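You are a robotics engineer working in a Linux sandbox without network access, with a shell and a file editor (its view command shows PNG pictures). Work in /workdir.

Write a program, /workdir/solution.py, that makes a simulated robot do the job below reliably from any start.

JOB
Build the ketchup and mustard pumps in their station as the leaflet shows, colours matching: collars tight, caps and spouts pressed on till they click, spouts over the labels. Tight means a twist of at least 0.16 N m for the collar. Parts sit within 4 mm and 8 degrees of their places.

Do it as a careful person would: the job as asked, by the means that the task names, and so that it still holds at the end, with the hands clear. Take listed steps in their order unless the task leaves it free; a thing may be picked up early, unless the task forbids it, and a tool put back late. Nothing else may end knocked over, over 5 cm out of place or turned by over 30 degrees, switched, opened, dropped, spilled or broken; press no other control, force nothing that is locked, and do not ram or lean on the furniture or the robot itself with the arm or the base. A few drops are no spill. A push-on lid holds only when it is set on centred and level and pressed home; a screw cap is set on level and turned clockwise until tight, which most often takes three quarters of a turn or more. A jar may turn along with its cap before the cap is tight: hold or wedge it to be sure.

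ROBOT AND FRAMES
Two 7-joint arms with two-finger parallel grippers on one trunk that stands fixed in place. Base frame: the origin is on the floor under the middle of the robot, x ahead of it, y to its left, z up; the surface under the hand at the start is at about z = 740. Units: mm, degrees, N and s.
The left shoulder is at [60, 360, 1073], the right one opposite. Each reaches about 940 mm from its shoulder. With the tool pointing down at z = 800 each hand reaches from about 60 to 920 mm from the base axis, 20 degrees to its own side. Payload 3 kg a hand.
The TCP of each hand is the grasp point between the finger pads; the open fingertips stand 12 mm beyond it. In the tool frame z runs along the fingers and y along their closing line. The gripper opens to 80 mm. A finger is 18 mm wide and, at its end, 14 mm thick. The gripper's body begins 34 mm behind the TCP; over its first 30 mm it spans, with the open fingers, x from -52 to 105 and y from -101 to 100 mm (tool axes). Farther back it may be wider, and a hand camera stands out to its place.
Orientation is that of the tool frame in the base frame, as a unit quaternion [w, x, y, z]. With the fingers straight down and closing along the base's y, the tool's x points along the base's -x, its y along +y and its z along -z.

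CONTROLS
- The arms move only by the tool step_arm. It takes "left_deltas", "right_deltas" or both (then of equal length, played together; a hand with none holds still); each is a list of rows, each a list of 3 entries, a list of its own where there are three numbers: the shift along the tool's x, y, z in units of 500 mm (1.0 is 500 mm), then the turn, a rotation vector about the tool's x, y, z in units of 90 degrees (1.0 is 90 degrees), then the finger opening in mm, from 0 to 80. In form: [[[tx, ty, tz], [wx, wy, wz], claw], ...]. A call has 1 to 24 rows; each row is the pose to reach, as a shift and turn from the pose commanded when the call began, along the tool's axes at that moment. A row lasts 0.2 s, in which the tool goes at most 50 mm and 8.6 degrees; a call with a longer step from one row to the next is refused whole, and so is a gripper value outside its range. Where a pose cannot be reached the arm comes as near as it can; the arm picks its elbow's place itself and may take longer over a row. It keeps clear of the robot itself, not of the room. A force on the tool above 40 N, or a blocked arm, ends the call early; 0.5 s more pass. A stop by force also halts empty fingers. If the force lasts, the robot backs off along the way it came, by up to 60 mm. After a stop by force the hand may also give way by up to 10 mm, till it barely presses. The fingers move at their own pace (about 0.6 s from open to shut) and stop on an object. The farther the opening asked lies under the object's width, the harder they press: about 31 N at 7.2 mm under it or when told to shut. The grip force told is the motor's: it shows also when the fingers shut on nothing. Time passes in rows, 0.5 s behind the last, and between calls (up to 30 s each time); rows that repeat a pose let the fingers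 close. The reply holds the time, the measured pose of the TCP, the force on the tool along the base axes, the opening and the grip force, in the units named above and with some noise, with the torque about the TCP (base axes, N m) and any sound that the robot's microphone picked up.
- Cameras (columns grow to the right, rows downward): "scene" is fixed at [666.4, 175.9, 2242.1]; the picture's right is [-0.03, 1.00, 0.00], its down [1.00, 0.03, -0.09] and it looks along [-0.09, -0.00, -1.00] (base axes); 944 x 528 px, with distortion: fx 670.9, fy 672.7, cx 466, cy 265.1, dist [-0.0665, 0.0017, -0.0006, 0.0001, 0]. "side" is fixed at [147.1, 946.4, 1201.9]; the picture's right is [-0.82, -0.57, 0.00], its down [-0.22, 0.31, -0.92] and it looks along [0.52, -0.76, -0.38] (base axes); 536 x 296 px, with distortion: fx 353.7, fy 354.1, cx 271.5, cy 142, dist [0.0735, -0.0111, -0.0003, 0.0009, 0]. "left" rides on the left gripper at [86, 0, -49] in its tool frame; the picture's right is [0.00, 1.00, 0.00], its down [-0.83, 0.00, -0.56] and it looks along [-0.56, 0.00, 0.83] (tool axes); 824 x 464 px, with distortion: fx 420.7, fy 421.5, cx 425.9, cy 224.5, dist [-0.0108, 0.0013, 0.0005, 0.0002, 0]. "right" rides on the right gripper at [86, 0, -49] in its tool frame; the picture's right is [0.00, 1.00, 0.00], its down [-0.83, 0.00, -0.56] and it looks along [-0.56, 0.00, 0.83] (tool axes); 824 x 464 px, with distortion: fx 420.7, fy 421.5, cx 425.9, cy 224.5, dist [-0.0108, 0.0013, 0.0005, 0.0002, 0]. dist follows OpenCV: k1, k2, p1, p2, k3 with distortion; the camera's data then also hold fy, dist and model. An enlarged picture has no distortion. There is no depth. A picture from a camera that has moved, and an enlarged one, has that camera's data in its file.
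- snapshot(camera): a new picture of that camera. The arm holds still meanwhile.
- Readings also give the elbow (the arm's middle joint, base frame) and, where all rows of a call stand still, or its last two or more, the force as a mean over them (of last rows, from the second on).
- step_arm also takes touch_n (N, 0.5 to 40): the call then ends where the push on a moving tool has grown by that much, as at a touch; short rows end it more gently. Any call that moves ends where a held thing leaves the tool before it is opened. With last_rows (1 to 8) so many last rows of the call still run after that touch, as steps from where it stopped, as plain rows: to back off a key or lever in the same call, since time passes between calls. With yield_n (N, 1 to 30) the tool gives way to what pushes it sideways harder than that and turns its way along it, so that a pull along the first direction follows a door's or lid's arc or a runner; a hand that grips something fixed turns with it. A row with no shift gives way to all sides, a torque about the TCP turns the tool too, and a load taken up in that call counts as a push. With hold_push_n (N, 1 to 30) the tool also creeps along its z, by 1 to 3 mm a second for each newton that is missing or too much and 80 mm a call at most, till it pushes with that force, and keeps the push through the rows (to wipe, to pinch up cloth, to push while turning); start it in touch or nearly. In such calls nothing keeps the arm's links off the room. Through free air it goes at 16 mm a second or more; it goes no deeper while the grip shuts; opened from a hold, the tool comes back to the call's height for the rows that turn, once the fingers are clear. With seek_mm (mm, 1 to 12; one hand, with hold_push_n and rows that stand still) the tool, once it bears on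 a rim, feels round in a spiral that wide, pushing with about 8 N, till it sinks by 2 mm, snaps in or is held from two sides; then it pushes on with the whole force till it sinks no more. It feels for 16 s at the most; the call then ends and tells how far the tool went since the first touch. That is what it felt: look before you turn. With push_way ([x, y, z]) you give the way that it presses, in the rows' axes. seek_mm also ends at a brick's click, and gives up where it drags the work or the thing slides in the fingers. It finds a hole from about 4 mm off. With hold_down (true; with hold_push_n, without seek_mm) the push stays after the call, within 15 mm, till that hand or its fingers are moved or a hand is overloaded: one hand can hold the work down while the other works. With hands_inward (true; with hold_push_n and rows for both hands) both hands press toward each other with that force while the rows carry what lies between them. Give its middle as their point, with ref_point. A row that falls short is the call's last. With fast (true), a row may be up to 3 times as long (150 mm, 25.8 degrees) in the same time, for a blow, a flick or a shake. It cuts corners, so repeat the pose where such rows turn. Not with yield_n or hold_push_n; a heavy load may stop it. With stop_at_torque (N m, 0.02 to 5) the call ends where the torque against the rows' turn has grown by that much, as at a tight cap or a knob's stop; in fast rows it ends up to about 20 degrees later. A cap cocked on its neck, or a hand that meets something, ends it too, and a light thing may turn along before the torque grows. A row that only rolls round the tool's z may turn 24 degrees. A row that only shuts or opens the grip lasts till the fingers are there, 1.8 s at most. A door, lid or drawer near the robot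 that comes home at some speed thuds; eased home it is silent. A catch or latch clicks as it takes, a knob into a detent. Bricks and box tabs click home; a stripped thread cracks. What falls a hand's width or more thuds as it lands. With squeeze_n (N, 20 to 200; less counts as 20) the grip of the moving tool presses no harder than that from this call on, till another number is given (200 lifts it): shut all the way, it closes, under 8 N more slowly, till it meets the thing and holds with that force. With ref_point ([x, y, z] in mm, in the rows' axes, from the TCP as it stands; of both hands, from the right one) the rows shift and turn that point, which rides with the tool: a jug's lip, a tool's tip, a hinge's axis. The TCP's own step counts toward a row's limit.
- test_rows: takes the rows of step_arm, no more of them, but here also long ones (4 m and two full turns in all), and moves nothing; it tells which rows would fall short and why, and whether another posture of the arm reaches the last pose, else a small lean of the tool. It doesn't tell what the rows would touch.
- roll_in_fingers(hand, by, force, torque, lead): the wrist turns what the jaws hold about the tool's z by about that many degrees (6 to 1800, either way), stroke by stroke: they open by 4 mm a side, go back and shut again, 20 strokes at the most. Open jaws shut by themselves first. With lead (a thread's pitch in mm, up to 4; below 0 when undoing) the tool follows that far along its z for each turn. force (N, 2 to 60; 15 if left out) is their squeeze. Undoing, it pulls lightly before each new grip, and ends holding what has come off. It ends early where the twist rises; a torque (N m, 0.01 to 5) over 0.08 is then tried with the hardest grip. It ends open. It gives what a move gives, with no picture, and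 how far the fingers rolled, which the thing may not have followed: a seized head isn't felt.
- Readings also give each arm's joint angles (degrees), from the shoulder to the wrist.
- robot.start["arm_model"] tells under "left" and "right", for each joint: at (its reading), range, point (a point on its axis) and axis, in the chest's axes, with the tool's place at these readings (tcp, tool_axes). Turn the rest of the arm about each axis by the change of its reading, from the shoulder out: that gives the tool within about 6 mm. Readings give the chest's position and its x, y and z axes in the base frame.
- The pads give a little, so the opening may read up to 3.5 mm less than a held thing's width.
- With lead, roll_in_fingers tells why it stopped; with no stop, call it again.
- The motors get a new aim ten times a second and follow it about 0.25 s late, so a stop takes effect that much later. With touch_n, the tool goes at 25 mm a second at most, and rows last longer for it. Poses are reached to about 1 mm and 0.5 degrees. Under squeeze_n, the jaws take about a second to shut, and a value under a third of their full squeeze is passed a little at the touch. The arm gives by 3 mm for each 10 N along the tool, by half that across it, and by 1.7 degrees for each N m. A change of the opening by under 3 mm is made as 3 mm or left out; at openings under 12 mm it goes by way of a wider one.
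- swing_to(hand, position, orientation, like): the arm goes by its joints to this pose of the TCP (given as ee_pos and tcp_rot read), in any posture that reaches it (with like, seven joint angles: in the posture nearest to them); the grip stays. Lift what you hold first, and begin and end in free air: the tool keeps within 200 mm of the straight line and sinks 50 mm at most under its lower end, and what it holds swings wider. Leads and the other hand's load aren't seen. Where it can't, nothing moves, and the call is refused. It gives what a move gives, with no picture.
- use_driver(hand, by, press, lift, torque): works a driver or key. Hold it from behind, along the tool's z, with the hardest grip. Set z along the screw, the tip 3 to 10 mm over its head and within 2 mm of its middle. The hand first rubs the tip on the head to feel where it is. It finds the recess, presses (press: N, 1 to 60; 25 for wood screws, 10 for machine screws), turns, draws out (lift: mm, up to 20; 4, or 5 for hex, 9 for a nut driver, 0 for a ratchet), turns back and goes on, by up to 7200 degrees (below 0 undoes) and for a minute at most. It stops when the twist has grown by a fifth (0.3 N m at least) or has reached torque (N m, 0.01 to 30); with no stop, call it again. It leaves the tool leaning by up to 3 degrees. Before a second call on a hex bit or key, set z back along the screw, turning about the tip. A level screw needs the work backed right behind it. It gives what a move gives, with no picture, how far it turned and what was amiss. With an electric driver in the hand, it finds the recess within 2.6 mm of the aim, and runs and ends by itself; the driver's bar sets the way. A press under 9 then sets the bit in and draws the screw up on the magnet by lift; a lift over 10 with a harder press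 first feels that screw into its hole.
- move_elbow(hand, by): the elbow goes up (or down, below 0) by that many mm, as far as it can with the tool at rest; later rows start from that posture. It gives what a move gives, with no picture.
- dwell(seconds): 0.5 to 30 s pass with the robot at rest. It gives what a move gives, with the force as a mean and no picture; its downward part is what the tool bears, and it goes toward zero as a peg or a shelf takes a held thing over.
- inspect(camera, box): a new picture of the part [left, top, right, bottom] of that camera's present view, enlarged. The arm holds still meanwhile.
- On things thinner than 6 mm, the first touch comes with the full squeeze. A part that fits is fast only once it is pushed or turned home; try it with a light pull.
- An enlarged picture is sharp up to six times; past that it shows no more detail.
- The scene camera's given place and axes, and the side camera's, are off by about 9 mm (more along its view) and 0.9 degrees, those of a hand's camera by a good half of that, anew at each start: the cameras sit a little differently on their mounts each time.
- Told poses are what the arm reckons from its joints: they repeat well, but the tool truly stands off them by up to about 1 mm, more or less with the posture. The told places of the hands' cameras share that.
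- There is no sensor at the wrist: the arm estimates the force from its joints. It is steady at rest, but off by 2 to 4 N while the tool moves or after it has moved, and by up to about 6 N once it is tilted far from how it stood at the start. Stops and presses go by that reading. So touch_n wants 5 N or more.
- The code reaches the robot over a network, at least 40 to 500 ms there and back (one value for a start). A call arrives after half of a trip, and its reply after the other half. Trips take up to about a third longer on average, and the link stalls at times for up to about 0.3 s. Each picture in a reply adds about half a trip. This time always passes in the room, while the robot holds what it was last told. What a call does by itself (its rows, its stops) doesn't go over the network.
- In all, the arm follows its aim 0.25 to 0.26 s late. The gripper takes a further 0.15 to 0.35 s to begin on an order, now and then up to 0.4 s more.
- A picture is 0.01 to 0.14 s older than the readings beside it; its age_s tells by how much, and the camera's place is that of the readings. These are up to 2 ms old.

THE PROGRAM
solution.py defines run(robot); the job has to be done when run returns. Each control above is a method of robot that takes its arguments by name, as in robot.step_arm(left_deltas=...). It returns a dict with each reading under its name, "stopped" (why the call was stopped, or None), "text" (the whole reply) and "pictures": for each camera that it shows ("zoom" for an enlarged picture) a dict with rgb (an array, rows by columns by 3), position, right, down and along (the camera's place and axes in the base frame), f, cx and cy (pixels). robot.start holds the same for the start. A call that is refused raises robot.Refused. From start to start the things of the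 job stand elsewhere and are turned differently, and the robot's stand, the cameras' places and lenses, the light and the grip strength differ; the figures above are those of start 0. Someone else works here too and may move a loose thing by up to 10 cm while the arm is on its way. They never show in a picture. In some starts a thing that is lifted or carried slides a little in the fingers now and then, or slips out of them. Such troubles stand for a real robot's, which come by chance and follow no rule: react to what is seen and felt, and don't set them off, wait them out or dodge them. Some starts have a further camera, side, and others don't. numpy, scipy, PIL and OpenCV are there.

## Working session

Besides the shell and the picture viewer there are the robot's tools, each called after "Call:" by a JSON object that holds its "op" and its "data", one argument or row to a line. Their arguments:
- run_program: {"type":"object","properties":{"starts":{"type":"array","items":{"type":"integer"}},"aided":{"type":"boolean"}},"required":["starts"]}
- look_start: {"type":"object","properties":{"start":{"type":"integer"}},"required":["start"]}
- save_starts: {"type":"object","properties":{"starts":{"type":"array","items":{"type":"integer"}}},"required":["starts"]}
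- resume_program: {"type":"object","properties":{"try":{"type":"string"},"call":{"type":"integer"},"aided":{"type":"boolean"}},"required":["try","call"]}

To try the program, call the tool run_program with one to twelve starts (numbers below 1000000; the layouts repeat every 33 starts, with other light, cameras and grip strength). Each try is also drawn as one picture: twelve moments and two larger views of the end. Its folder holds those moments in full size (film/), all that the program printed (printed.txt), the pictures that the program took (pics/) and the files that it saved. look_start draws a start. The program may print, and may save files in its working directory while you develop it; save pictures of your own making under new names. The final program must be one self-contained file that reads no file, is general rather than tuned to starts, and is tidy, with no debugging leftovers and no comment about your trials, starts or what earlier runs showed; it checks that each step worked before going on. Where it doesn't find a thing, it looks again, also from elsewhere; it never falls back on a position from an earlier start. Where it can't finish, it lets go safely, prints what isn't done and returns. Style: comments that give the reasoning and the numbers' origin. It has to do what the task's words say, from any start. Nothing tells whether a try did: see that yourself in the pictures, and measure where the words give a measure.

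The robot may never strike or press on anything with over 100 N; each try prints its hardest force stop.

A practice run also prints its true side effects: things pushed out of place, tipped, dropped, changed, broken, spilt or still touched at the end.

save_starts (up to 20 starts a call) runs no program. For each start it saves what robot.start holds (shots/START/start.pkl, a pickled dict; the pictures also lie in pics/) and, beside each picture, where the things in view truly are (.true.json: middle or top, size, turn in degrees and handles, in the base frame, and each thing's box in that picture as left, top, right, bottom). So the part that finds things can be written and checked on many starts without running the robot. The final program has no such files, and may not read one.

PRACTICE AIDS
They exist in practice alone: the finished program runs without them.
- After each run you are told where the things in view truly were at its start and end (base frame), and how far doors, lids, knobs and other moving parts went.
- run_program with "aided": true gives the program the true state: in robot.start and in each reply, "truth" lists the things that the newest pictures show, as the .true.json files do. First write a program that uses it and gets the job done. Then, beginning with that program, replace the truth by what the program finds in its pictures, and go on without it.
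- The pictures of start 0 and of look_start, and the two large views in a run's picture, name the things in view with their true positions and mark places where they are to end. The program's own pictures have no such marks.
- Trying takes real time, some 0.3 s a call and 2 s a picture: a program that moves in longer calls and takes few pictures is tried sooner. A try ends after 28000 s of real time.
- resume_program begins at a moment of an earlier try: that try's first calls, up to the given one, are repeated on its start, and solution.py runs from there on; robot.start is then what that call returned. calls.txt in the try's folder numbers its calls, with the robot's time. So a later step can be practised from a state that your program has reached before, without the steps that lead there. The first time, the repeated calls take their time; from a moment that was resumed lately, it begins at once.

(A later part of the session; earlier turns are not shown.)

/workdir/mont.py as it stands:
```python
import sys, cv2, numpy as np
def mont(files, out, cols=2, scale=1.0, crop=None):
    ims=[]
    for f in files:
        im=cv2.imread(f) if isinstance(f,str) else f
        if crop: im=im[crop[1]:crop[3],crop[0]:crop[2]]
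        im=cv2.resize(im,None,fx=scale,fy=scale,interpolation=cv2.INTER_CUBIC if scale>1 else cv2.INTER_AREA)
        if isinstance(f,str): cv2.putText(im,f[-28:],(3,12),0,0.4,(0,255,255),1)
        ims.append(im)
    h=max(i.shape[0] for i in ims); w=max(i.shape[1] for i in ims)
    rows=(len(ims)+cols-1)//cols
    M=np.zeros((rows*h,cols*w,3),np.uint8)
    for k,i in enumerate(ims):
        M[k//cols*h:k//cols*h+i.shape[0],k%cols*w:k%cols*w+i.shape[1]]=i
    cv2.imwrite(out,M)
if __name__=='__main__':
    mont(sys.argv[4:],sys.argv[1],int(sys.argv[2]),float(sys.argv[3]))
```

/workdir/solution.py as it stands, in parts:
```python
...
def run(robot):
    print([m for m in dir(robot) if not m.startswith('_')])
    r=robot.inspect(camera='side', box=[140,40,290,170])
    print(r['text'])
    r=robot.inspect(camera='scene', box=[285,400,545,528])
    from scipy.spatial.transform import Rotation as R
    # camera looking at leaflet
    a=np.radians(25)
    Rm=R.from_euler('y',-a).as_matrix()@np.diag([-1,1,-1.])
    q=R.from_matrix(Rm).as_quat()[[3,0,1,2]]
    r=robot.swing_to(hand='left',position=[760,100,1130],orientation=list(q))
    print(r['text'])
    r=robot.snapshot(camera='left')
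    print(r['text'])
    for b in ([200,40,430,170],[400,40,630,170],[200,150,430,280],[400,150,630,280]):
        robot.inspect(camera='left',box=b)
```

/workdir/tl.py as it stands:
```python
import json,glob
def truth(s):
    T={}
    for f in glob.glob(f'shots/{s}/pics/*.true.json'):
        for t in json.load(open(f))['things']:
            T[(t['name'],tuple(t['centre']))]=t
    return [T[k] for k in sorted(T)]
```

View /workdir/tmp/m1.png

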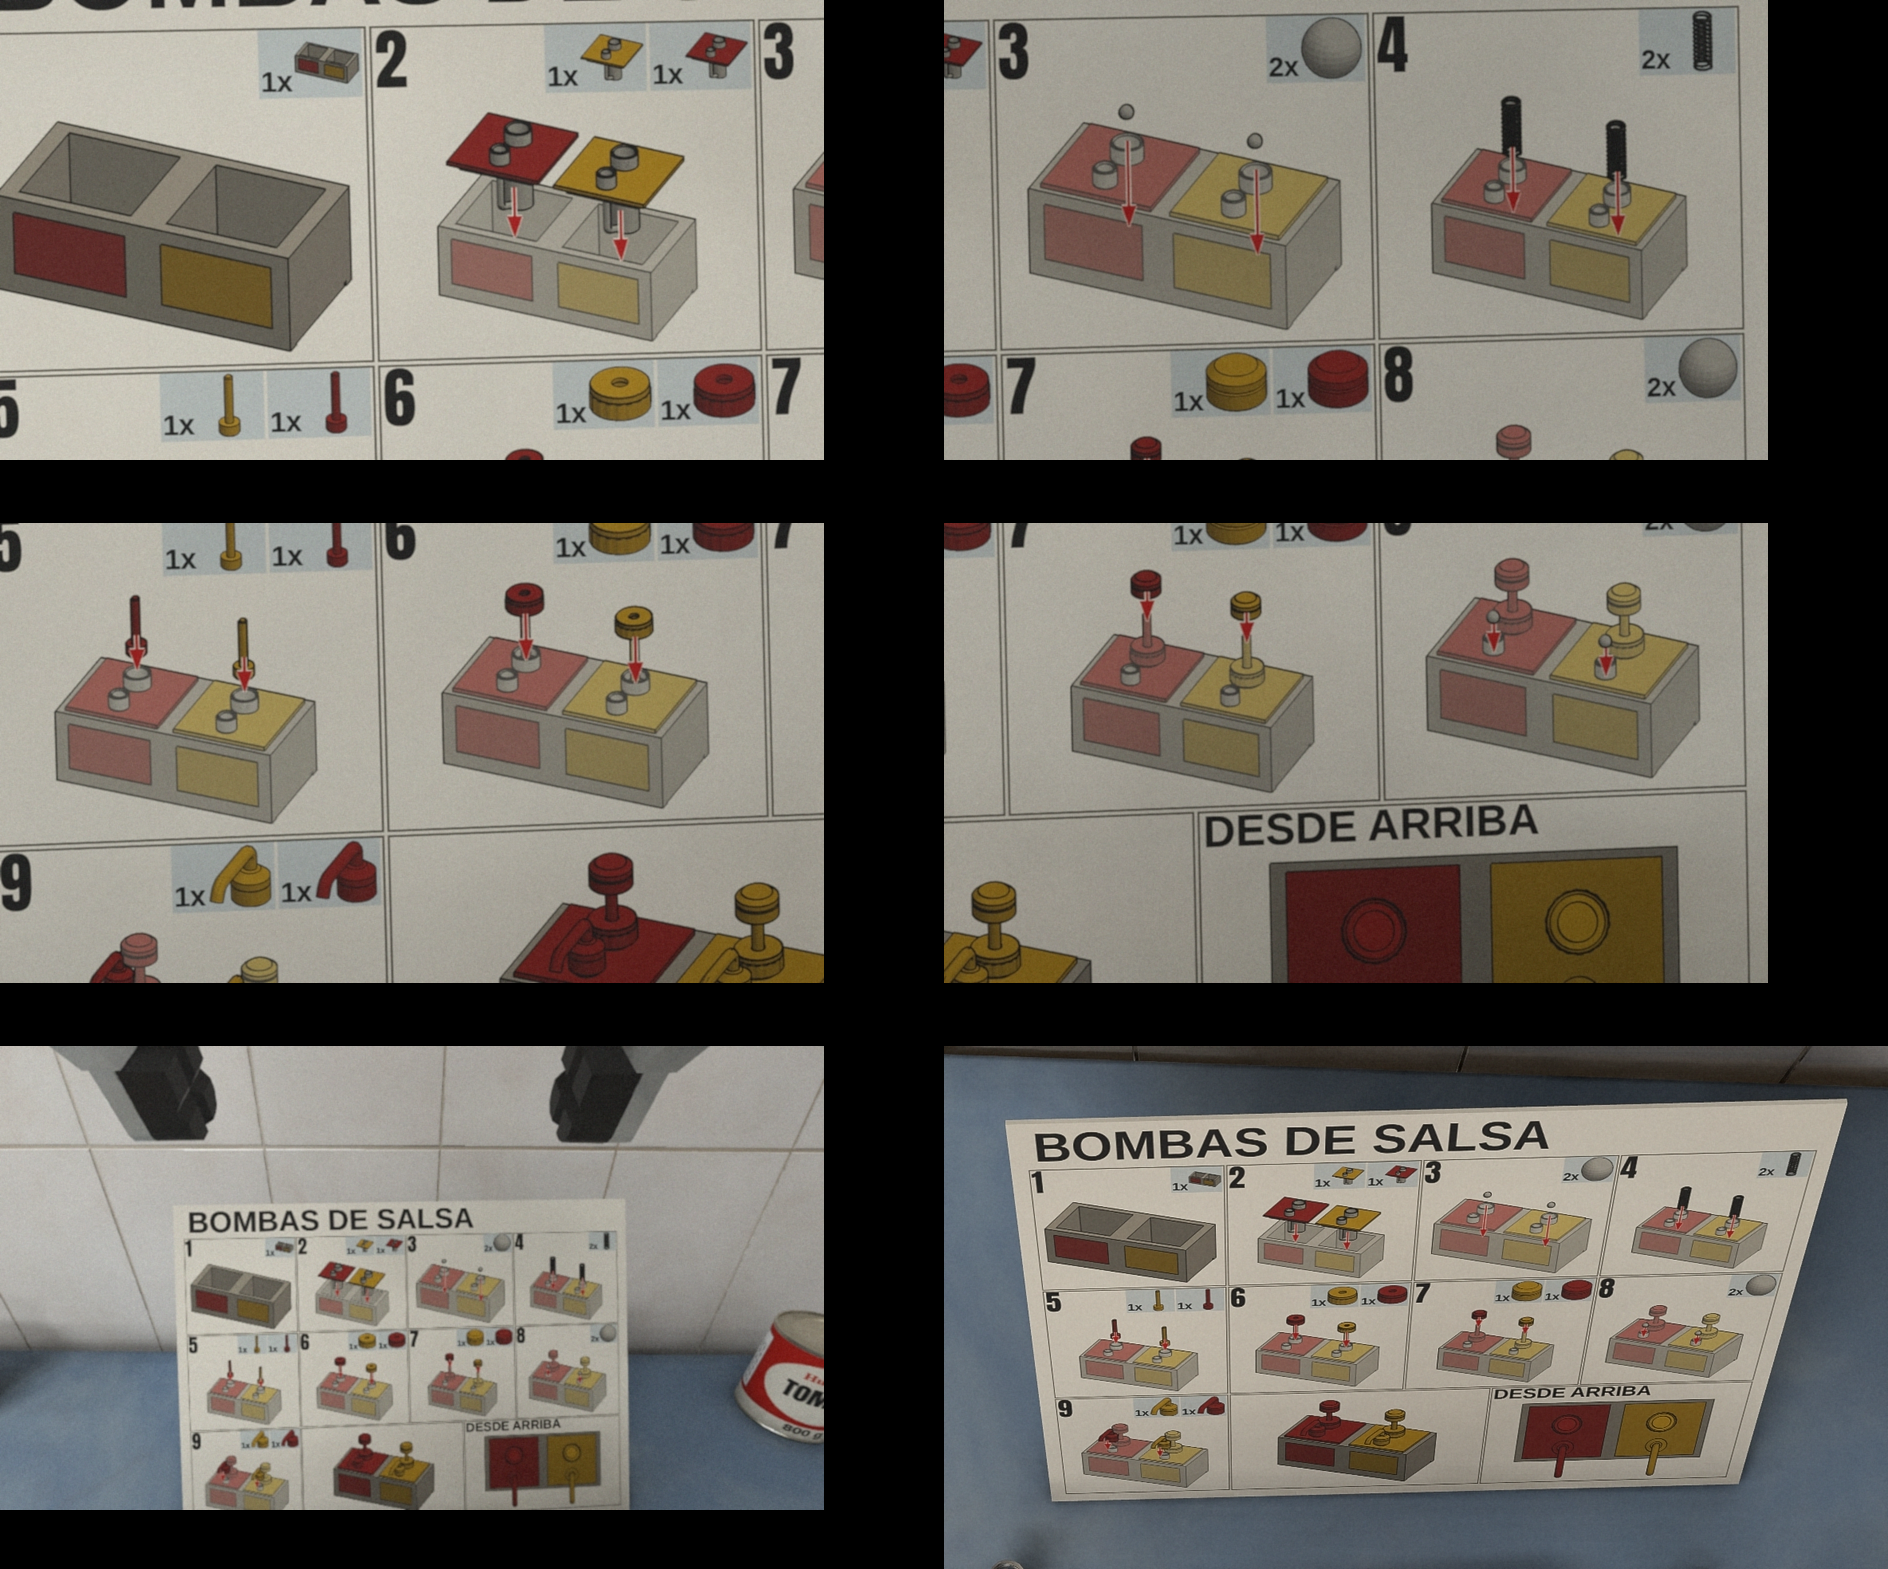

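```bash
cd /workdir; cat > rect.py <<'E'
import pickle, numpy as np, cv2
def project(cam,P):
    P=np.asarray(P,float); d=P-cam['position']
    x=d@cam['right']; y=d@cam['down']; z=d@cam['along']
    x=x/z;y=y/z
    if 'dist' in cam and cam['dist'] is not None:
        k1,k2,p1,p2,k3=cam['dist']; r2=x*x+y*y; g=1+r2*(k1+r2*(k2+r2*k3))
        x,y=x*g+2*p1*x*y+p2*(r2+2*x*x), y*g+p1*(r2+2*y*y)+2*p2*x*y
    return np.stack([cam['f']*x+cam['cx'],cam.get('fy',cam['f'])*y+cam['cy']],-1)
def ortho(cam,z=745,s=2.0,xr=(400,1000),yr=(-600,760)):
    X,Y=np.meshgrid(np.arange(xr[1],xr[0],-s),np.arange(yr[1],yr[0],-s),indexing='ij')
    uv=project(cam,np.stack([X,Y,X*0+z],-1)).astype(np.float32)
    return cv2.remap(cam['rgb'][...,::-1],uv[...,0],uv[...,1],cv2.INTER_CUBIC)
E
python3 - <<'E'
from rect import *
from mont import mont
ims=[]
for s in range(33):
    d=pickle.load(open(f'shots/{s}/start.pkl','rb'))
    im=ortho(d['pictures']['scene'],s=2.1).copy()
    cv2.putText(im,str(s),(5,25),0,0.8,(0,255,0),2)
    ims.append(im)
    print(s,d['left_ee_pos'],d['right_ee_pos'],d['left_tcp_rot'],list(d['pictures']),np.round(d['pictures']['scene']['position']),d['pictures']['scene']['rgb'].shape,d['pictures']['left']['rgb'].shape,d['pictures']['left']['f'],d['chest position'])
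mont(ims[:18],'tmp/m1.png',3,1.0)
mont(ims[18:],'tmp/m2.png',3,1.0)
E
```

```text
0 [472.6, 205.6, 1070.6] [636.9, -157.7, 1080.0] [-0.001, 0.0, 1.0, 0.0] ['scene', 'right', 'left', 'side'] [ 666.  176. 2242.] (528, 944, 3) (464, 824, 3) 420.7 [-0.0, 0.0, 1073.0]
1 [485.2, 224.4, 1017.9] [474.7, -239.3, 1034.1] [0.0, 0.001, 1.0, 0.0] ['scene', 'right', 'left', 'side'] [ 381. -258. 1883.] (528, 944, 3) (464, 824, 3) 420.7 [0.2, -0.1, 1072.9]
2 [559.0, 156.8, 1055.4] [534.7, -281.6, 1056.2] [0.0, 0.001, 1.0, 0.0] ['scene', 'right', 'left', 'side'] [ 715.  158. 1913.] (528, 944, 3) (464, 824, 3) 420.7 [-0.1, -0.0, 1072.9]
3 [499.9, 347.5, 1121.7] [533.9, -111.5, 1090.9] [0.0, 0.0, 1.0, 0.0] ['scene', 'right', 'left', 'side'] [ 680.   48. 1904.] (528, 944, 3) (464, 824, 3) 420.7 [-0.0, -0.3, 1072.9]
4 [591.9, 160.7, 1043.6] [442.5, -264.6, 1123.9] [0.0, 0.001, 1.0, 0.0] ['scene', 'right', 'left', 'side'] [ 798.   80. 1855.] (528, 944, 3) (464, 824, 3) 420.7 [0.0, -0.0, 1073.0]
5 [536.0, 175.2, 1070.5] [573.0, -261.8, 1050.5] [0.001, 0.0, 1.0, 0.0] ['scene', 'right', 'left', 'side'] [ 715. -310. 2208.] (528, 944, 3) (464, 824, 3) 420.7 [0.1, -0.2, 1073.2]
6 [568.9, 339.1, 1097.1] [407.0, -54.9, 1106.9] [0.0, 0.0, 1.0, 0.0] ['scene', 'right', 'left', 'side'] [ 861.  224. 1896.] (528, 944, 3) (464, 824, 3) 420.7 [0.3, -0.1, 1073.0]
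7 [538.9, 158.2, 1114.7] [478.4, -191.5, 1111.3] [0.0, 0.001, 1.0, 0.0] ['scene', 'right', 'left', 'side'] [ 413. -147. 1859.] (528, 944, 3) (464, 824, 3) 420.7 [0.1, -0.1, 1073.0]
8 [563.8, 282.5, 1101.7] [590.3, -175.8, 1037.9] [0.0, 0.0, 1.0, 0.0] ['scene', 'right', 'left', 'side'] [ 980.  184. 2244.] (528, 944, 3) (464, 824, 3) 420.7 [-0.0, 0.1, 1073.2]
9 [521.0, 278.7, 1114.6] [579.1, -167.2, 1090.6] [-0.001, -0.002, 1.0, 0.0] ['scene', 'right', 'left', 'side'] [ 961.   24. 1844.] (528, 944, 3) (464, 824, 3) 420.7 [-0.2, -0.1, 1073.0]
10 [639.1, 215.5, 1046.5] [599.1, -309.4, 1097.9] [0.0, 0.001, 1.0, 0.0] ['scene', 'right', 'left', 'side'] [ 261.  442. 2118.] (528, 944, 3) (464, 824, 3) 420.7 [0.1, 0.1, 1073.0]
11 [516.4, 211.6, 1105.3] [593.7, -140.8, 1027.7] [0.0, 0.001, 1.0, 0.001] ['scene', 'right', 'left', 'side'] [ 828.  379. 2193.] (528, 944, 3) (464, 824, 3) 420.7 [0.0, 0.1, 1073.0]
12 [503.3, 118.5, 1022.7] [473.6, -276.8, 1104.8] [0.0, 0.0, 1.0, 0.0] ['scene', 'right', 'left', 'side'] [ 906.  198. 1887.] (528, 944, 3) (464, 824, 3) 420.7 [0.0, -0.1, 1073.0]
13 [613.9, 257.0, 1037.1] [638.0, -285.7, 1046.9] [0.0, 0.0, 1.0, 0.0] ['scene', 'right', 'left', 'side'] [ 287.  832. 1473.] (528, 944, 3) (464, 824, 3) 420.7 [-0.1, 0.0, 1072.9]
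14 [454.7, 267.2, 1042.6] [613.1, -254.4, 1074.5] [0.0, 0.0, 1.0, 0.0] ['scene', 'right', 'left', 'side'] [ 420.   50. 1862.] (528, 944, 3) (464, 824, 3) 420.7 [-0.1, 0.0, 1072.9]
15 [511.8, 292.8, 1103.2] [592.8, -271.3, 1093.9] [0.0, 0.0, 1.0, 0.0] ['scene', 'right', 'left', 'side'] [ 989. -485. 1666.] (528, 944, 3) (464, 824, 3) 420.7 [-0.1, 0.0, 1073.0]
16 [620.6, 167.2, 1090.3] [534.8, -245.7, 1104.2] [0.0, 0.001, 1.0, 0.0] ['scene', 'right', 'left', 'side'] [ 742. -256. 1843.] (528, 944, 3) (464, 824, 3) 420.7 [0.2, 0.1, 1073.0]
17 [415.9, 327.3, 1092.8] [554.4, -126.8, 1028.4] [0.001, 0.0, 1.0, 0.0] ['scene', 'right', 'left', 'side'] [ 754.   72. 1919.] (528, 944, 3) (464, 824, 3) 420.7 [-0.1, -0.1, 1073.0]
18 [537.8, 277.6, 1041.2] [561.5, -233.4, 1057.4] [0.0, 0.0, 1.0, 0.001] ['scene', 'right', 'left', 'side'] [ 862.  204. 1877.] (528, 944, 3) (464, 824, 3) 420.7 [0.0, -0.0, 1073.0]
19 [425.2, 567.4, 1075.1] [464.0, -375.6, 1070.0] [0.0, 0.0, 1.0, 0.0] ['scene', 'right', 'left', 'side'] [ 432. -247. 1932.] (528, 944, 3) (464, 824, 3) 420.7 [0.0, 0.2, 1073.1]
20 [494.4, 167.3, 1015.5] [505.2, -243.6, 1021.1] [0.002, 0.001, 1.0, 0.0] ['scene', 'right', 'left', 'side'] [ 703.  -47. 1884.] (528, 944, 3) (464, 824, 3) 420.7 [-0.1, -0.2, 1073.1]
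21 [678.0, 154.9, 1122.6] [577.0, -375.8, 1046.3] [0.0, 0.001, 1.0, 0.0] ['scene', 'right', 'left', 'side'] [ 468.  -12. 1861.] (528, 944, 3) (464, 824, 3) 420.7 [-0.0, -0.2, 1073.0]
22 [591.4, 361.6, 1094.1] [488.9, -221.8, 1106.0] [0.001, 0.001, 1.0, 0.001] ['scene', 'right', 'left', 'side'] [ 334.  136. 1883.] (528, 944, 3) (464, 824, 3) 420.7 [-0.1, 0.0, 1072.9]
23 [522.0, 132.9, 1107.3] [601.9, -341.9, 1058.6] [0.0, 0.001, 1.0, 0.0] ['scene', 'right', 'left', 'side'] [ 652.  251. 1928.] (528, 944, 3) (464, 824, 3) 420.7 [-0.0, 0.1, 1073.1]
24 [546.0, 382.1, 1022.1] [672.4, -114.5, 1043.4] [0.0, 0.0, 1.0, 0.0] ['scene', 'right', 'left', 'side'] [ 990.  -16. 1830.] (528, 944, 3) (464, 824, 3) 420.7 [-0.1, 0.1, 1073.1]
25 [593.2, 271.3, 1088.7] [643.0, -207.2, 1096.8] [0.0, 0.0, 1.0, 0.0] ['scene', 'right', 'left', 'side'] [ 961.  -51. 1883.] (528, 944, 3) (464, 824, 3) 420.7 [-0.0, -0.1, 1073.1]
26 [628.5, 161.7, 1062.3] [546.5, -365.2, 1034.4] [0.0, 0.0, 1.0, 0.0] ['scene', 'right', 'left', 'side'] [ 786. -198. 2230.] (528, 944, 3) (464, 824, 3) 420.7 [-0.0, 0.0, 1073.1]
27 [525.3, 293.5, 1018.0] [586.3, -229.0, 1086.1] [-0.001, -0.001, 1.0, 0.0] ['scene', 'right', 'left', 'side'] [ 927.  162. 1865.] (528, 944, 3) (464, 824, 3) 420.7 [-0.2, -0.1, 1072.9]
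28 [558.5, 358.5, 1078.9] [666.9, -192.1, 1118.6] [0.0, 0.001, 1.0, 0.0] ['scene', 'right', 'left', 'side'] [ 704.  197. 1876.] (528, 944, 3) (464, 824, 3) 420.7 [0.2, -0.1, 1073.1]
29 [478.4, 80.8, 1055.8] [603.0, -308.4, 1074.2] [0.0, 0.001, 1.0, 0.0] ['scene', 'right', 'left', 'side'] [ 910.  -68. 1887.] (528, 944, 3) (464, 824, 3) 420.7 [0.1, -0.0, 1072.9]
30 [515.8, 351.4, 1035.3] [628.1, -191.0, 1066.1] [0.0, 0.0, 1.0, 0.0] ['scene', 'right', 'left', 'side'] [ 384.  373. 1892.] (528, 944, 3) (464, 824, 3) 420.7 [-0.0, 0.0, 1073.0]
31 [570.9, 296.0, 1068.4] [597.0, -125.1, 1073.7] [0.0, 0.002, 1.0, 0.001] ['scene', 'right', 'left', 'side'] [ 648.  204. 1956.] (528, 944, 3) (464, 824, 3) 420.7 [0.0, -0.1, 1073.1]
32 [595.5, 341.2, 1041.4] [556.4, -234.0, 1067.0] [0.0, 0.0, 1.0, 0.0] ['scene', 'right', 'left', 'side'] [ -30. 1054. 1671.] (528, 944, 3) (464, 824, 3) 420.7 [-0.1, 0.2, 1073.1]
```

View /workdir/tmp/m1.png

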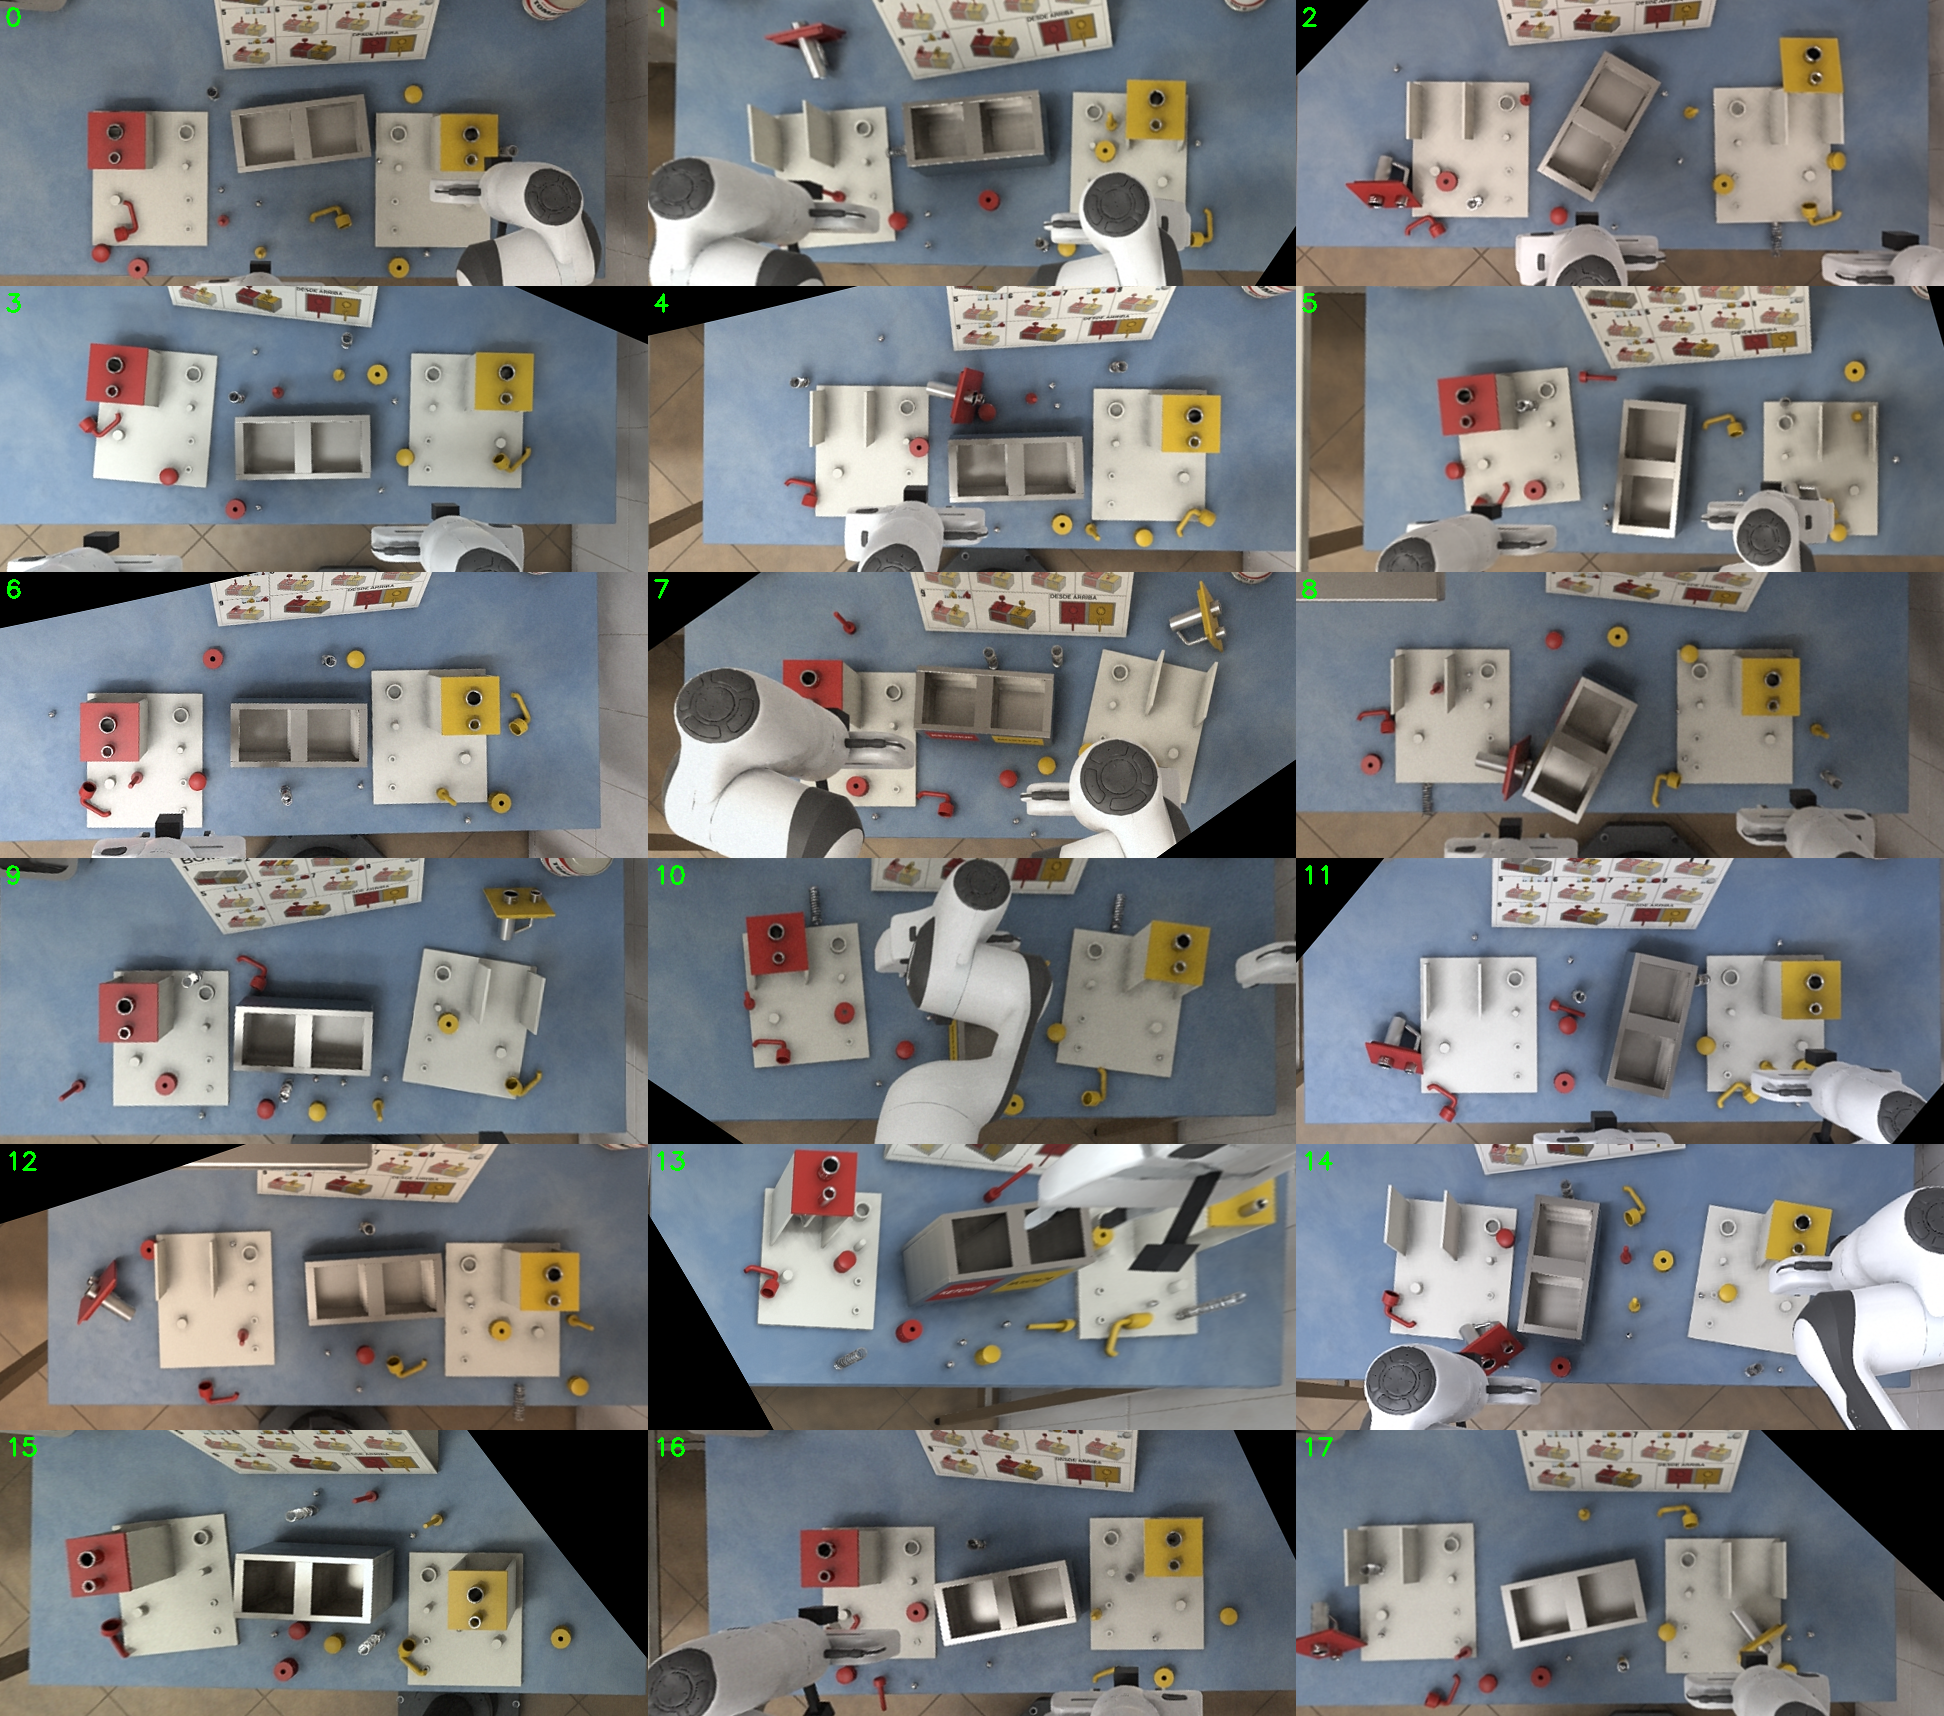

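View /workdir/tmp/m2.png

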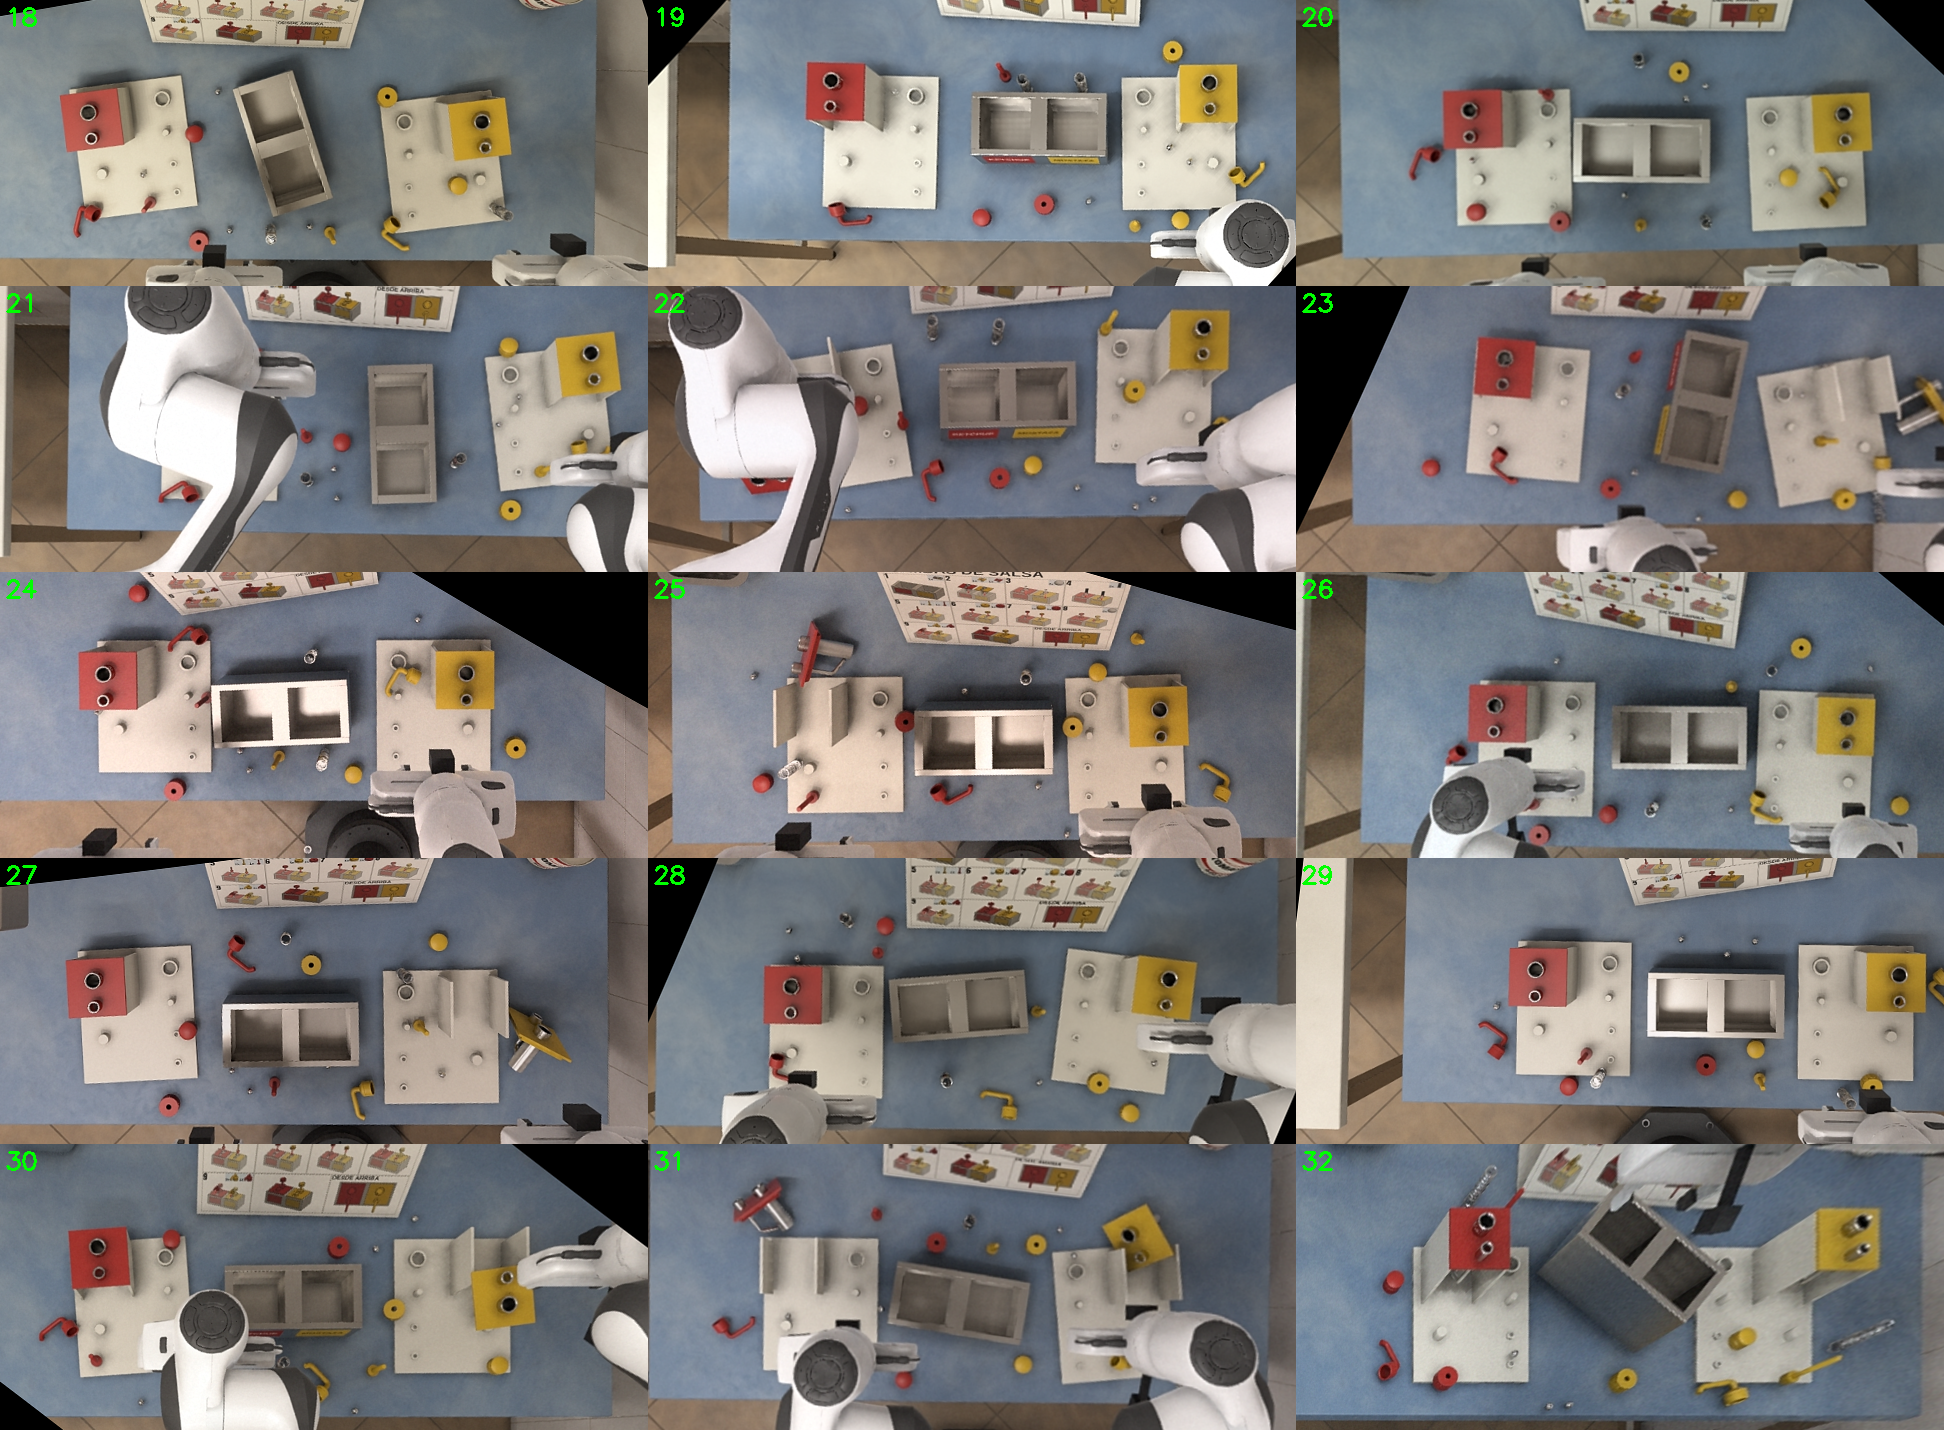

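```bash
cd /workdir
cat > kin.py <<'E'
import numpy as np, pickle
from scipy.spatial.transform import Rotation as Rot
def pose(R=None,p=(0,0,0)):
    T=np.eye(4)
    if R is not None: T[:3,:3]=R
    T[:3,3]=p
    return T
def inv(T):
    return pose(T[:3,:3].T,-T[:3,:3].T@T[:3,3])
def rotv(v): return Rot.from_rotvec(v).as_matrix()
def logr(R): return Rot.from_matrix(R).as_rotvec()
def unit(v): v=np.asarray(v,float); return v/np.linalg.norm(v)
def quat(R): return [float(x) for x in Rot.from_matrix(R).as_quat()[[3,0,1,2]]]
def tool(r,h): return pose(Rot.from_quat(np.array(r[h+'_tcp_rot'])[[1,2,3,0]]).as_matrix(), r[h+'_ee_pos'])
CAM=pose(np.array([[0,1,0],unit([-0.8272,0,-0.5618]),unit([-0.5618,0,0.8272])]).T,[86,0,-49])
def campose(c): return pose(np.array([c['right'],c['down'],c['along']]).T,c['position'])
def look(target,az,el,dist,flip=False):
    "camera at azimuth az/elevation el seen from target"
    az,el=np.radians([az,el])
    d=np.array([np.cos(az)*np.cos(el),np.sin(az)*np.cos(el),np.sin(el)])
    along=-d; right=np.array([np.sin(az),-np.cos(az),0])
    if flip: right=-right
    down=np.cross(along,right)
    return pose(np.array([right,down,along]).T,np.asarray(target)+d*dist)@inv(CAM)
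E
cat > solution.py <<'E'
import sys; sys.path.insert(0,'/workdir')
import os; print(os.getcwd(), os.listdir('.'))
from kin import *
from rect import project
def run(robot):
    log=[]
    def go(h,T):
        try: r=robot.swing_to(hand=h,position=[float(x) for x in T[:3,3]],orientation=quat(T[:3,:3])); return True
        except robot.Refused as e: print('refused',e); return False
    def snap(h,tag):
        r=robot.snapshot(camera=h); log.append((tag,h,r)); return r['pictures'][h]
    def zoom(h,c,P,half,tag):
        u,v=project(c,P); 
        b=[int(u-half*824/464),int(v-half),int(u+half*824/464),int(v+half)]
        try:
            r=robot.inspect(camera=h,box=b); log.append((tag,h,r))
        except robot.Refused as e: print(tag,e)
    go('right',pose(np.diag([-1,1,-1.]),[400,-400,1100]))
    for tag,P,az,el,d,half in [('body',[720,495,810],180,25,330,90),('body',[720,495,810],180,88,260,130),('body',[720,495,830],225,25,330,90),
         ('spout',[559,495,760],180,88,220,90),('spout',[559,495,760],230,40,300,60),('cap',[490,544,755],250,40,300,40),('collar',[458,468,749],250,40,300,40),
         ('plunger',[558,292,777],180,25,330,60),('spring',[820,312,775],180,25,380,55),('station',[737,134,800],180,88,330,200),('rack',[650,430,750],180,88,330,200)]:
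        if go('left',look(P,az,el,d)):
            c=snap('left',tag); zoom('left',c,P,half,tag+'z')
    pickle.dump(log,open('log.pkl','wb'))
    print(list(log[-1][2].keys())); print(log[-2][2].keys())
E
```

```text
(no output)
```

Call:
{"op": "run_program", "data": {
  "starts": [0]
}}

```text
start 0: the program ran to its end; ended at 32 s after 30 calls; force stops 0; side effects: none; picture: runs/004_start0/film.png
truly, at the start (base frame, mm): sauce station middle [737.0, 134.0, 787.0], turned 97.0 degrees; pump body middle [720.0, 495.0, 807.0], turned -90.0 degrees; valve ball middle [622.0, 297.0, 747.0], turned 29.0 degrees; valve ball middle [593.0, 219.0, 747.0], turned -143.0 degrees; spring middle [820.0, 312.0, 775.0], turned 97.0 degrees; plunger middle [558.0, 292.0, 777.0], turned -62.0 degrees; pump body middle [720.0, -195.0, 807.0], turned -90.0 degrees; valve ball middle [491.0, -133.0, 747.0], turned -25.0 degrees; valve ball middle [684.0, -33.0, 755.0], turned 113.0 degrees; spring middle [705.0, -292.0, 775.0], turned -152.0 degrees; plunger middle [493.0, 214.0, 777.0], turned 24.0 degrees; collar middle [458.0, 468.0, 749.0], turned -54.0 degrees; plunger cap middle [490.0, 544.0, 755.0], turned -1.0 degrees; spout middle [559.0, 495.0, 760.0], turned -74.0 degrees; collar middle [463.0, -73.0, 749.0], turned 79.0 degrees; plunger cap middle [823.0, -101.0, 751.0], turned 60.0 degrees
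truly, at the end (base frame, mm): sauce station middle [737.0, 134.0, 787.0], turned 97.0 degrees; pump body middle [720.0, 495.0, 807.0], turned -90.0 degrees; valve ball middle [622.0, 297.0, 747.0], turned 29.0 degrees; valve ball middle [593.0, 219.0, 747.0], turned -143.0 degrees; spring middle [820.0, 312.0, 775.0], turned 97.0 degrees; plunger middle [558.0, 292.0, 777.0], turned -62.0 degrees; pump body middle [720.0, -195.0, 807.0], turned -90.0 degrees; valve ball middle [491.0, -133.0, 747.0], turned -25.0 degrees; valve ball middle [684.0, -33.0, 755.0], turned 113.0 degrees; spring middle [705.0, -292.0, 775.0], turned -152.0 degrees; plunger middle [493.0, 214.0, 777.0], turned 24.0 degrees; collar middle [458.0, 468.0, 749.0], turned -54.0 degrees; plunger cap middle [490.0, 544.0, 755.0], turned -1.0 degrees; spout middle [559.0, 495.0, 760.0], turned -74.0 degrees; collar middle [463.0, -73.0, 749.0], turned 79.0 degrees; plunger cap middle [823.0, -101.0, 751.0], turned 60.0 degrees
/workdir/runs/004_start0 ['.link', 'solution.py', 'printed.txt', 'pics']
refused it found no way there; nothing moved
refused it found no way there; nothing moved
['stopped', 'text', '1.14 times; it has an f, cx and cy of its own', 'pictures']
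dict_keys(['stopped', 'text', 'taken', 'pictures'])
```

```bash
cd /workdir; python3 - <<'E'
import pickle,cv2
from mont import mont
L=pickle.load(open('runs/004_start0/log.pkl','rb'))
ims=[]
for i,(t,h,r) in enumerate(L):
    p=r['pictures']; k=list(p)[0]
    if t.endswith('z'):
        im=p[k]['rgb'][::-1,::-1,::-1].copy(); cv2.putText(im,f'{i} {t}',(5,25),0,0.8,(0,255,0),2); ims.append(im)
mont(ims,'tmp/m1.png',2,1)
E
```

```text
(no output)
```

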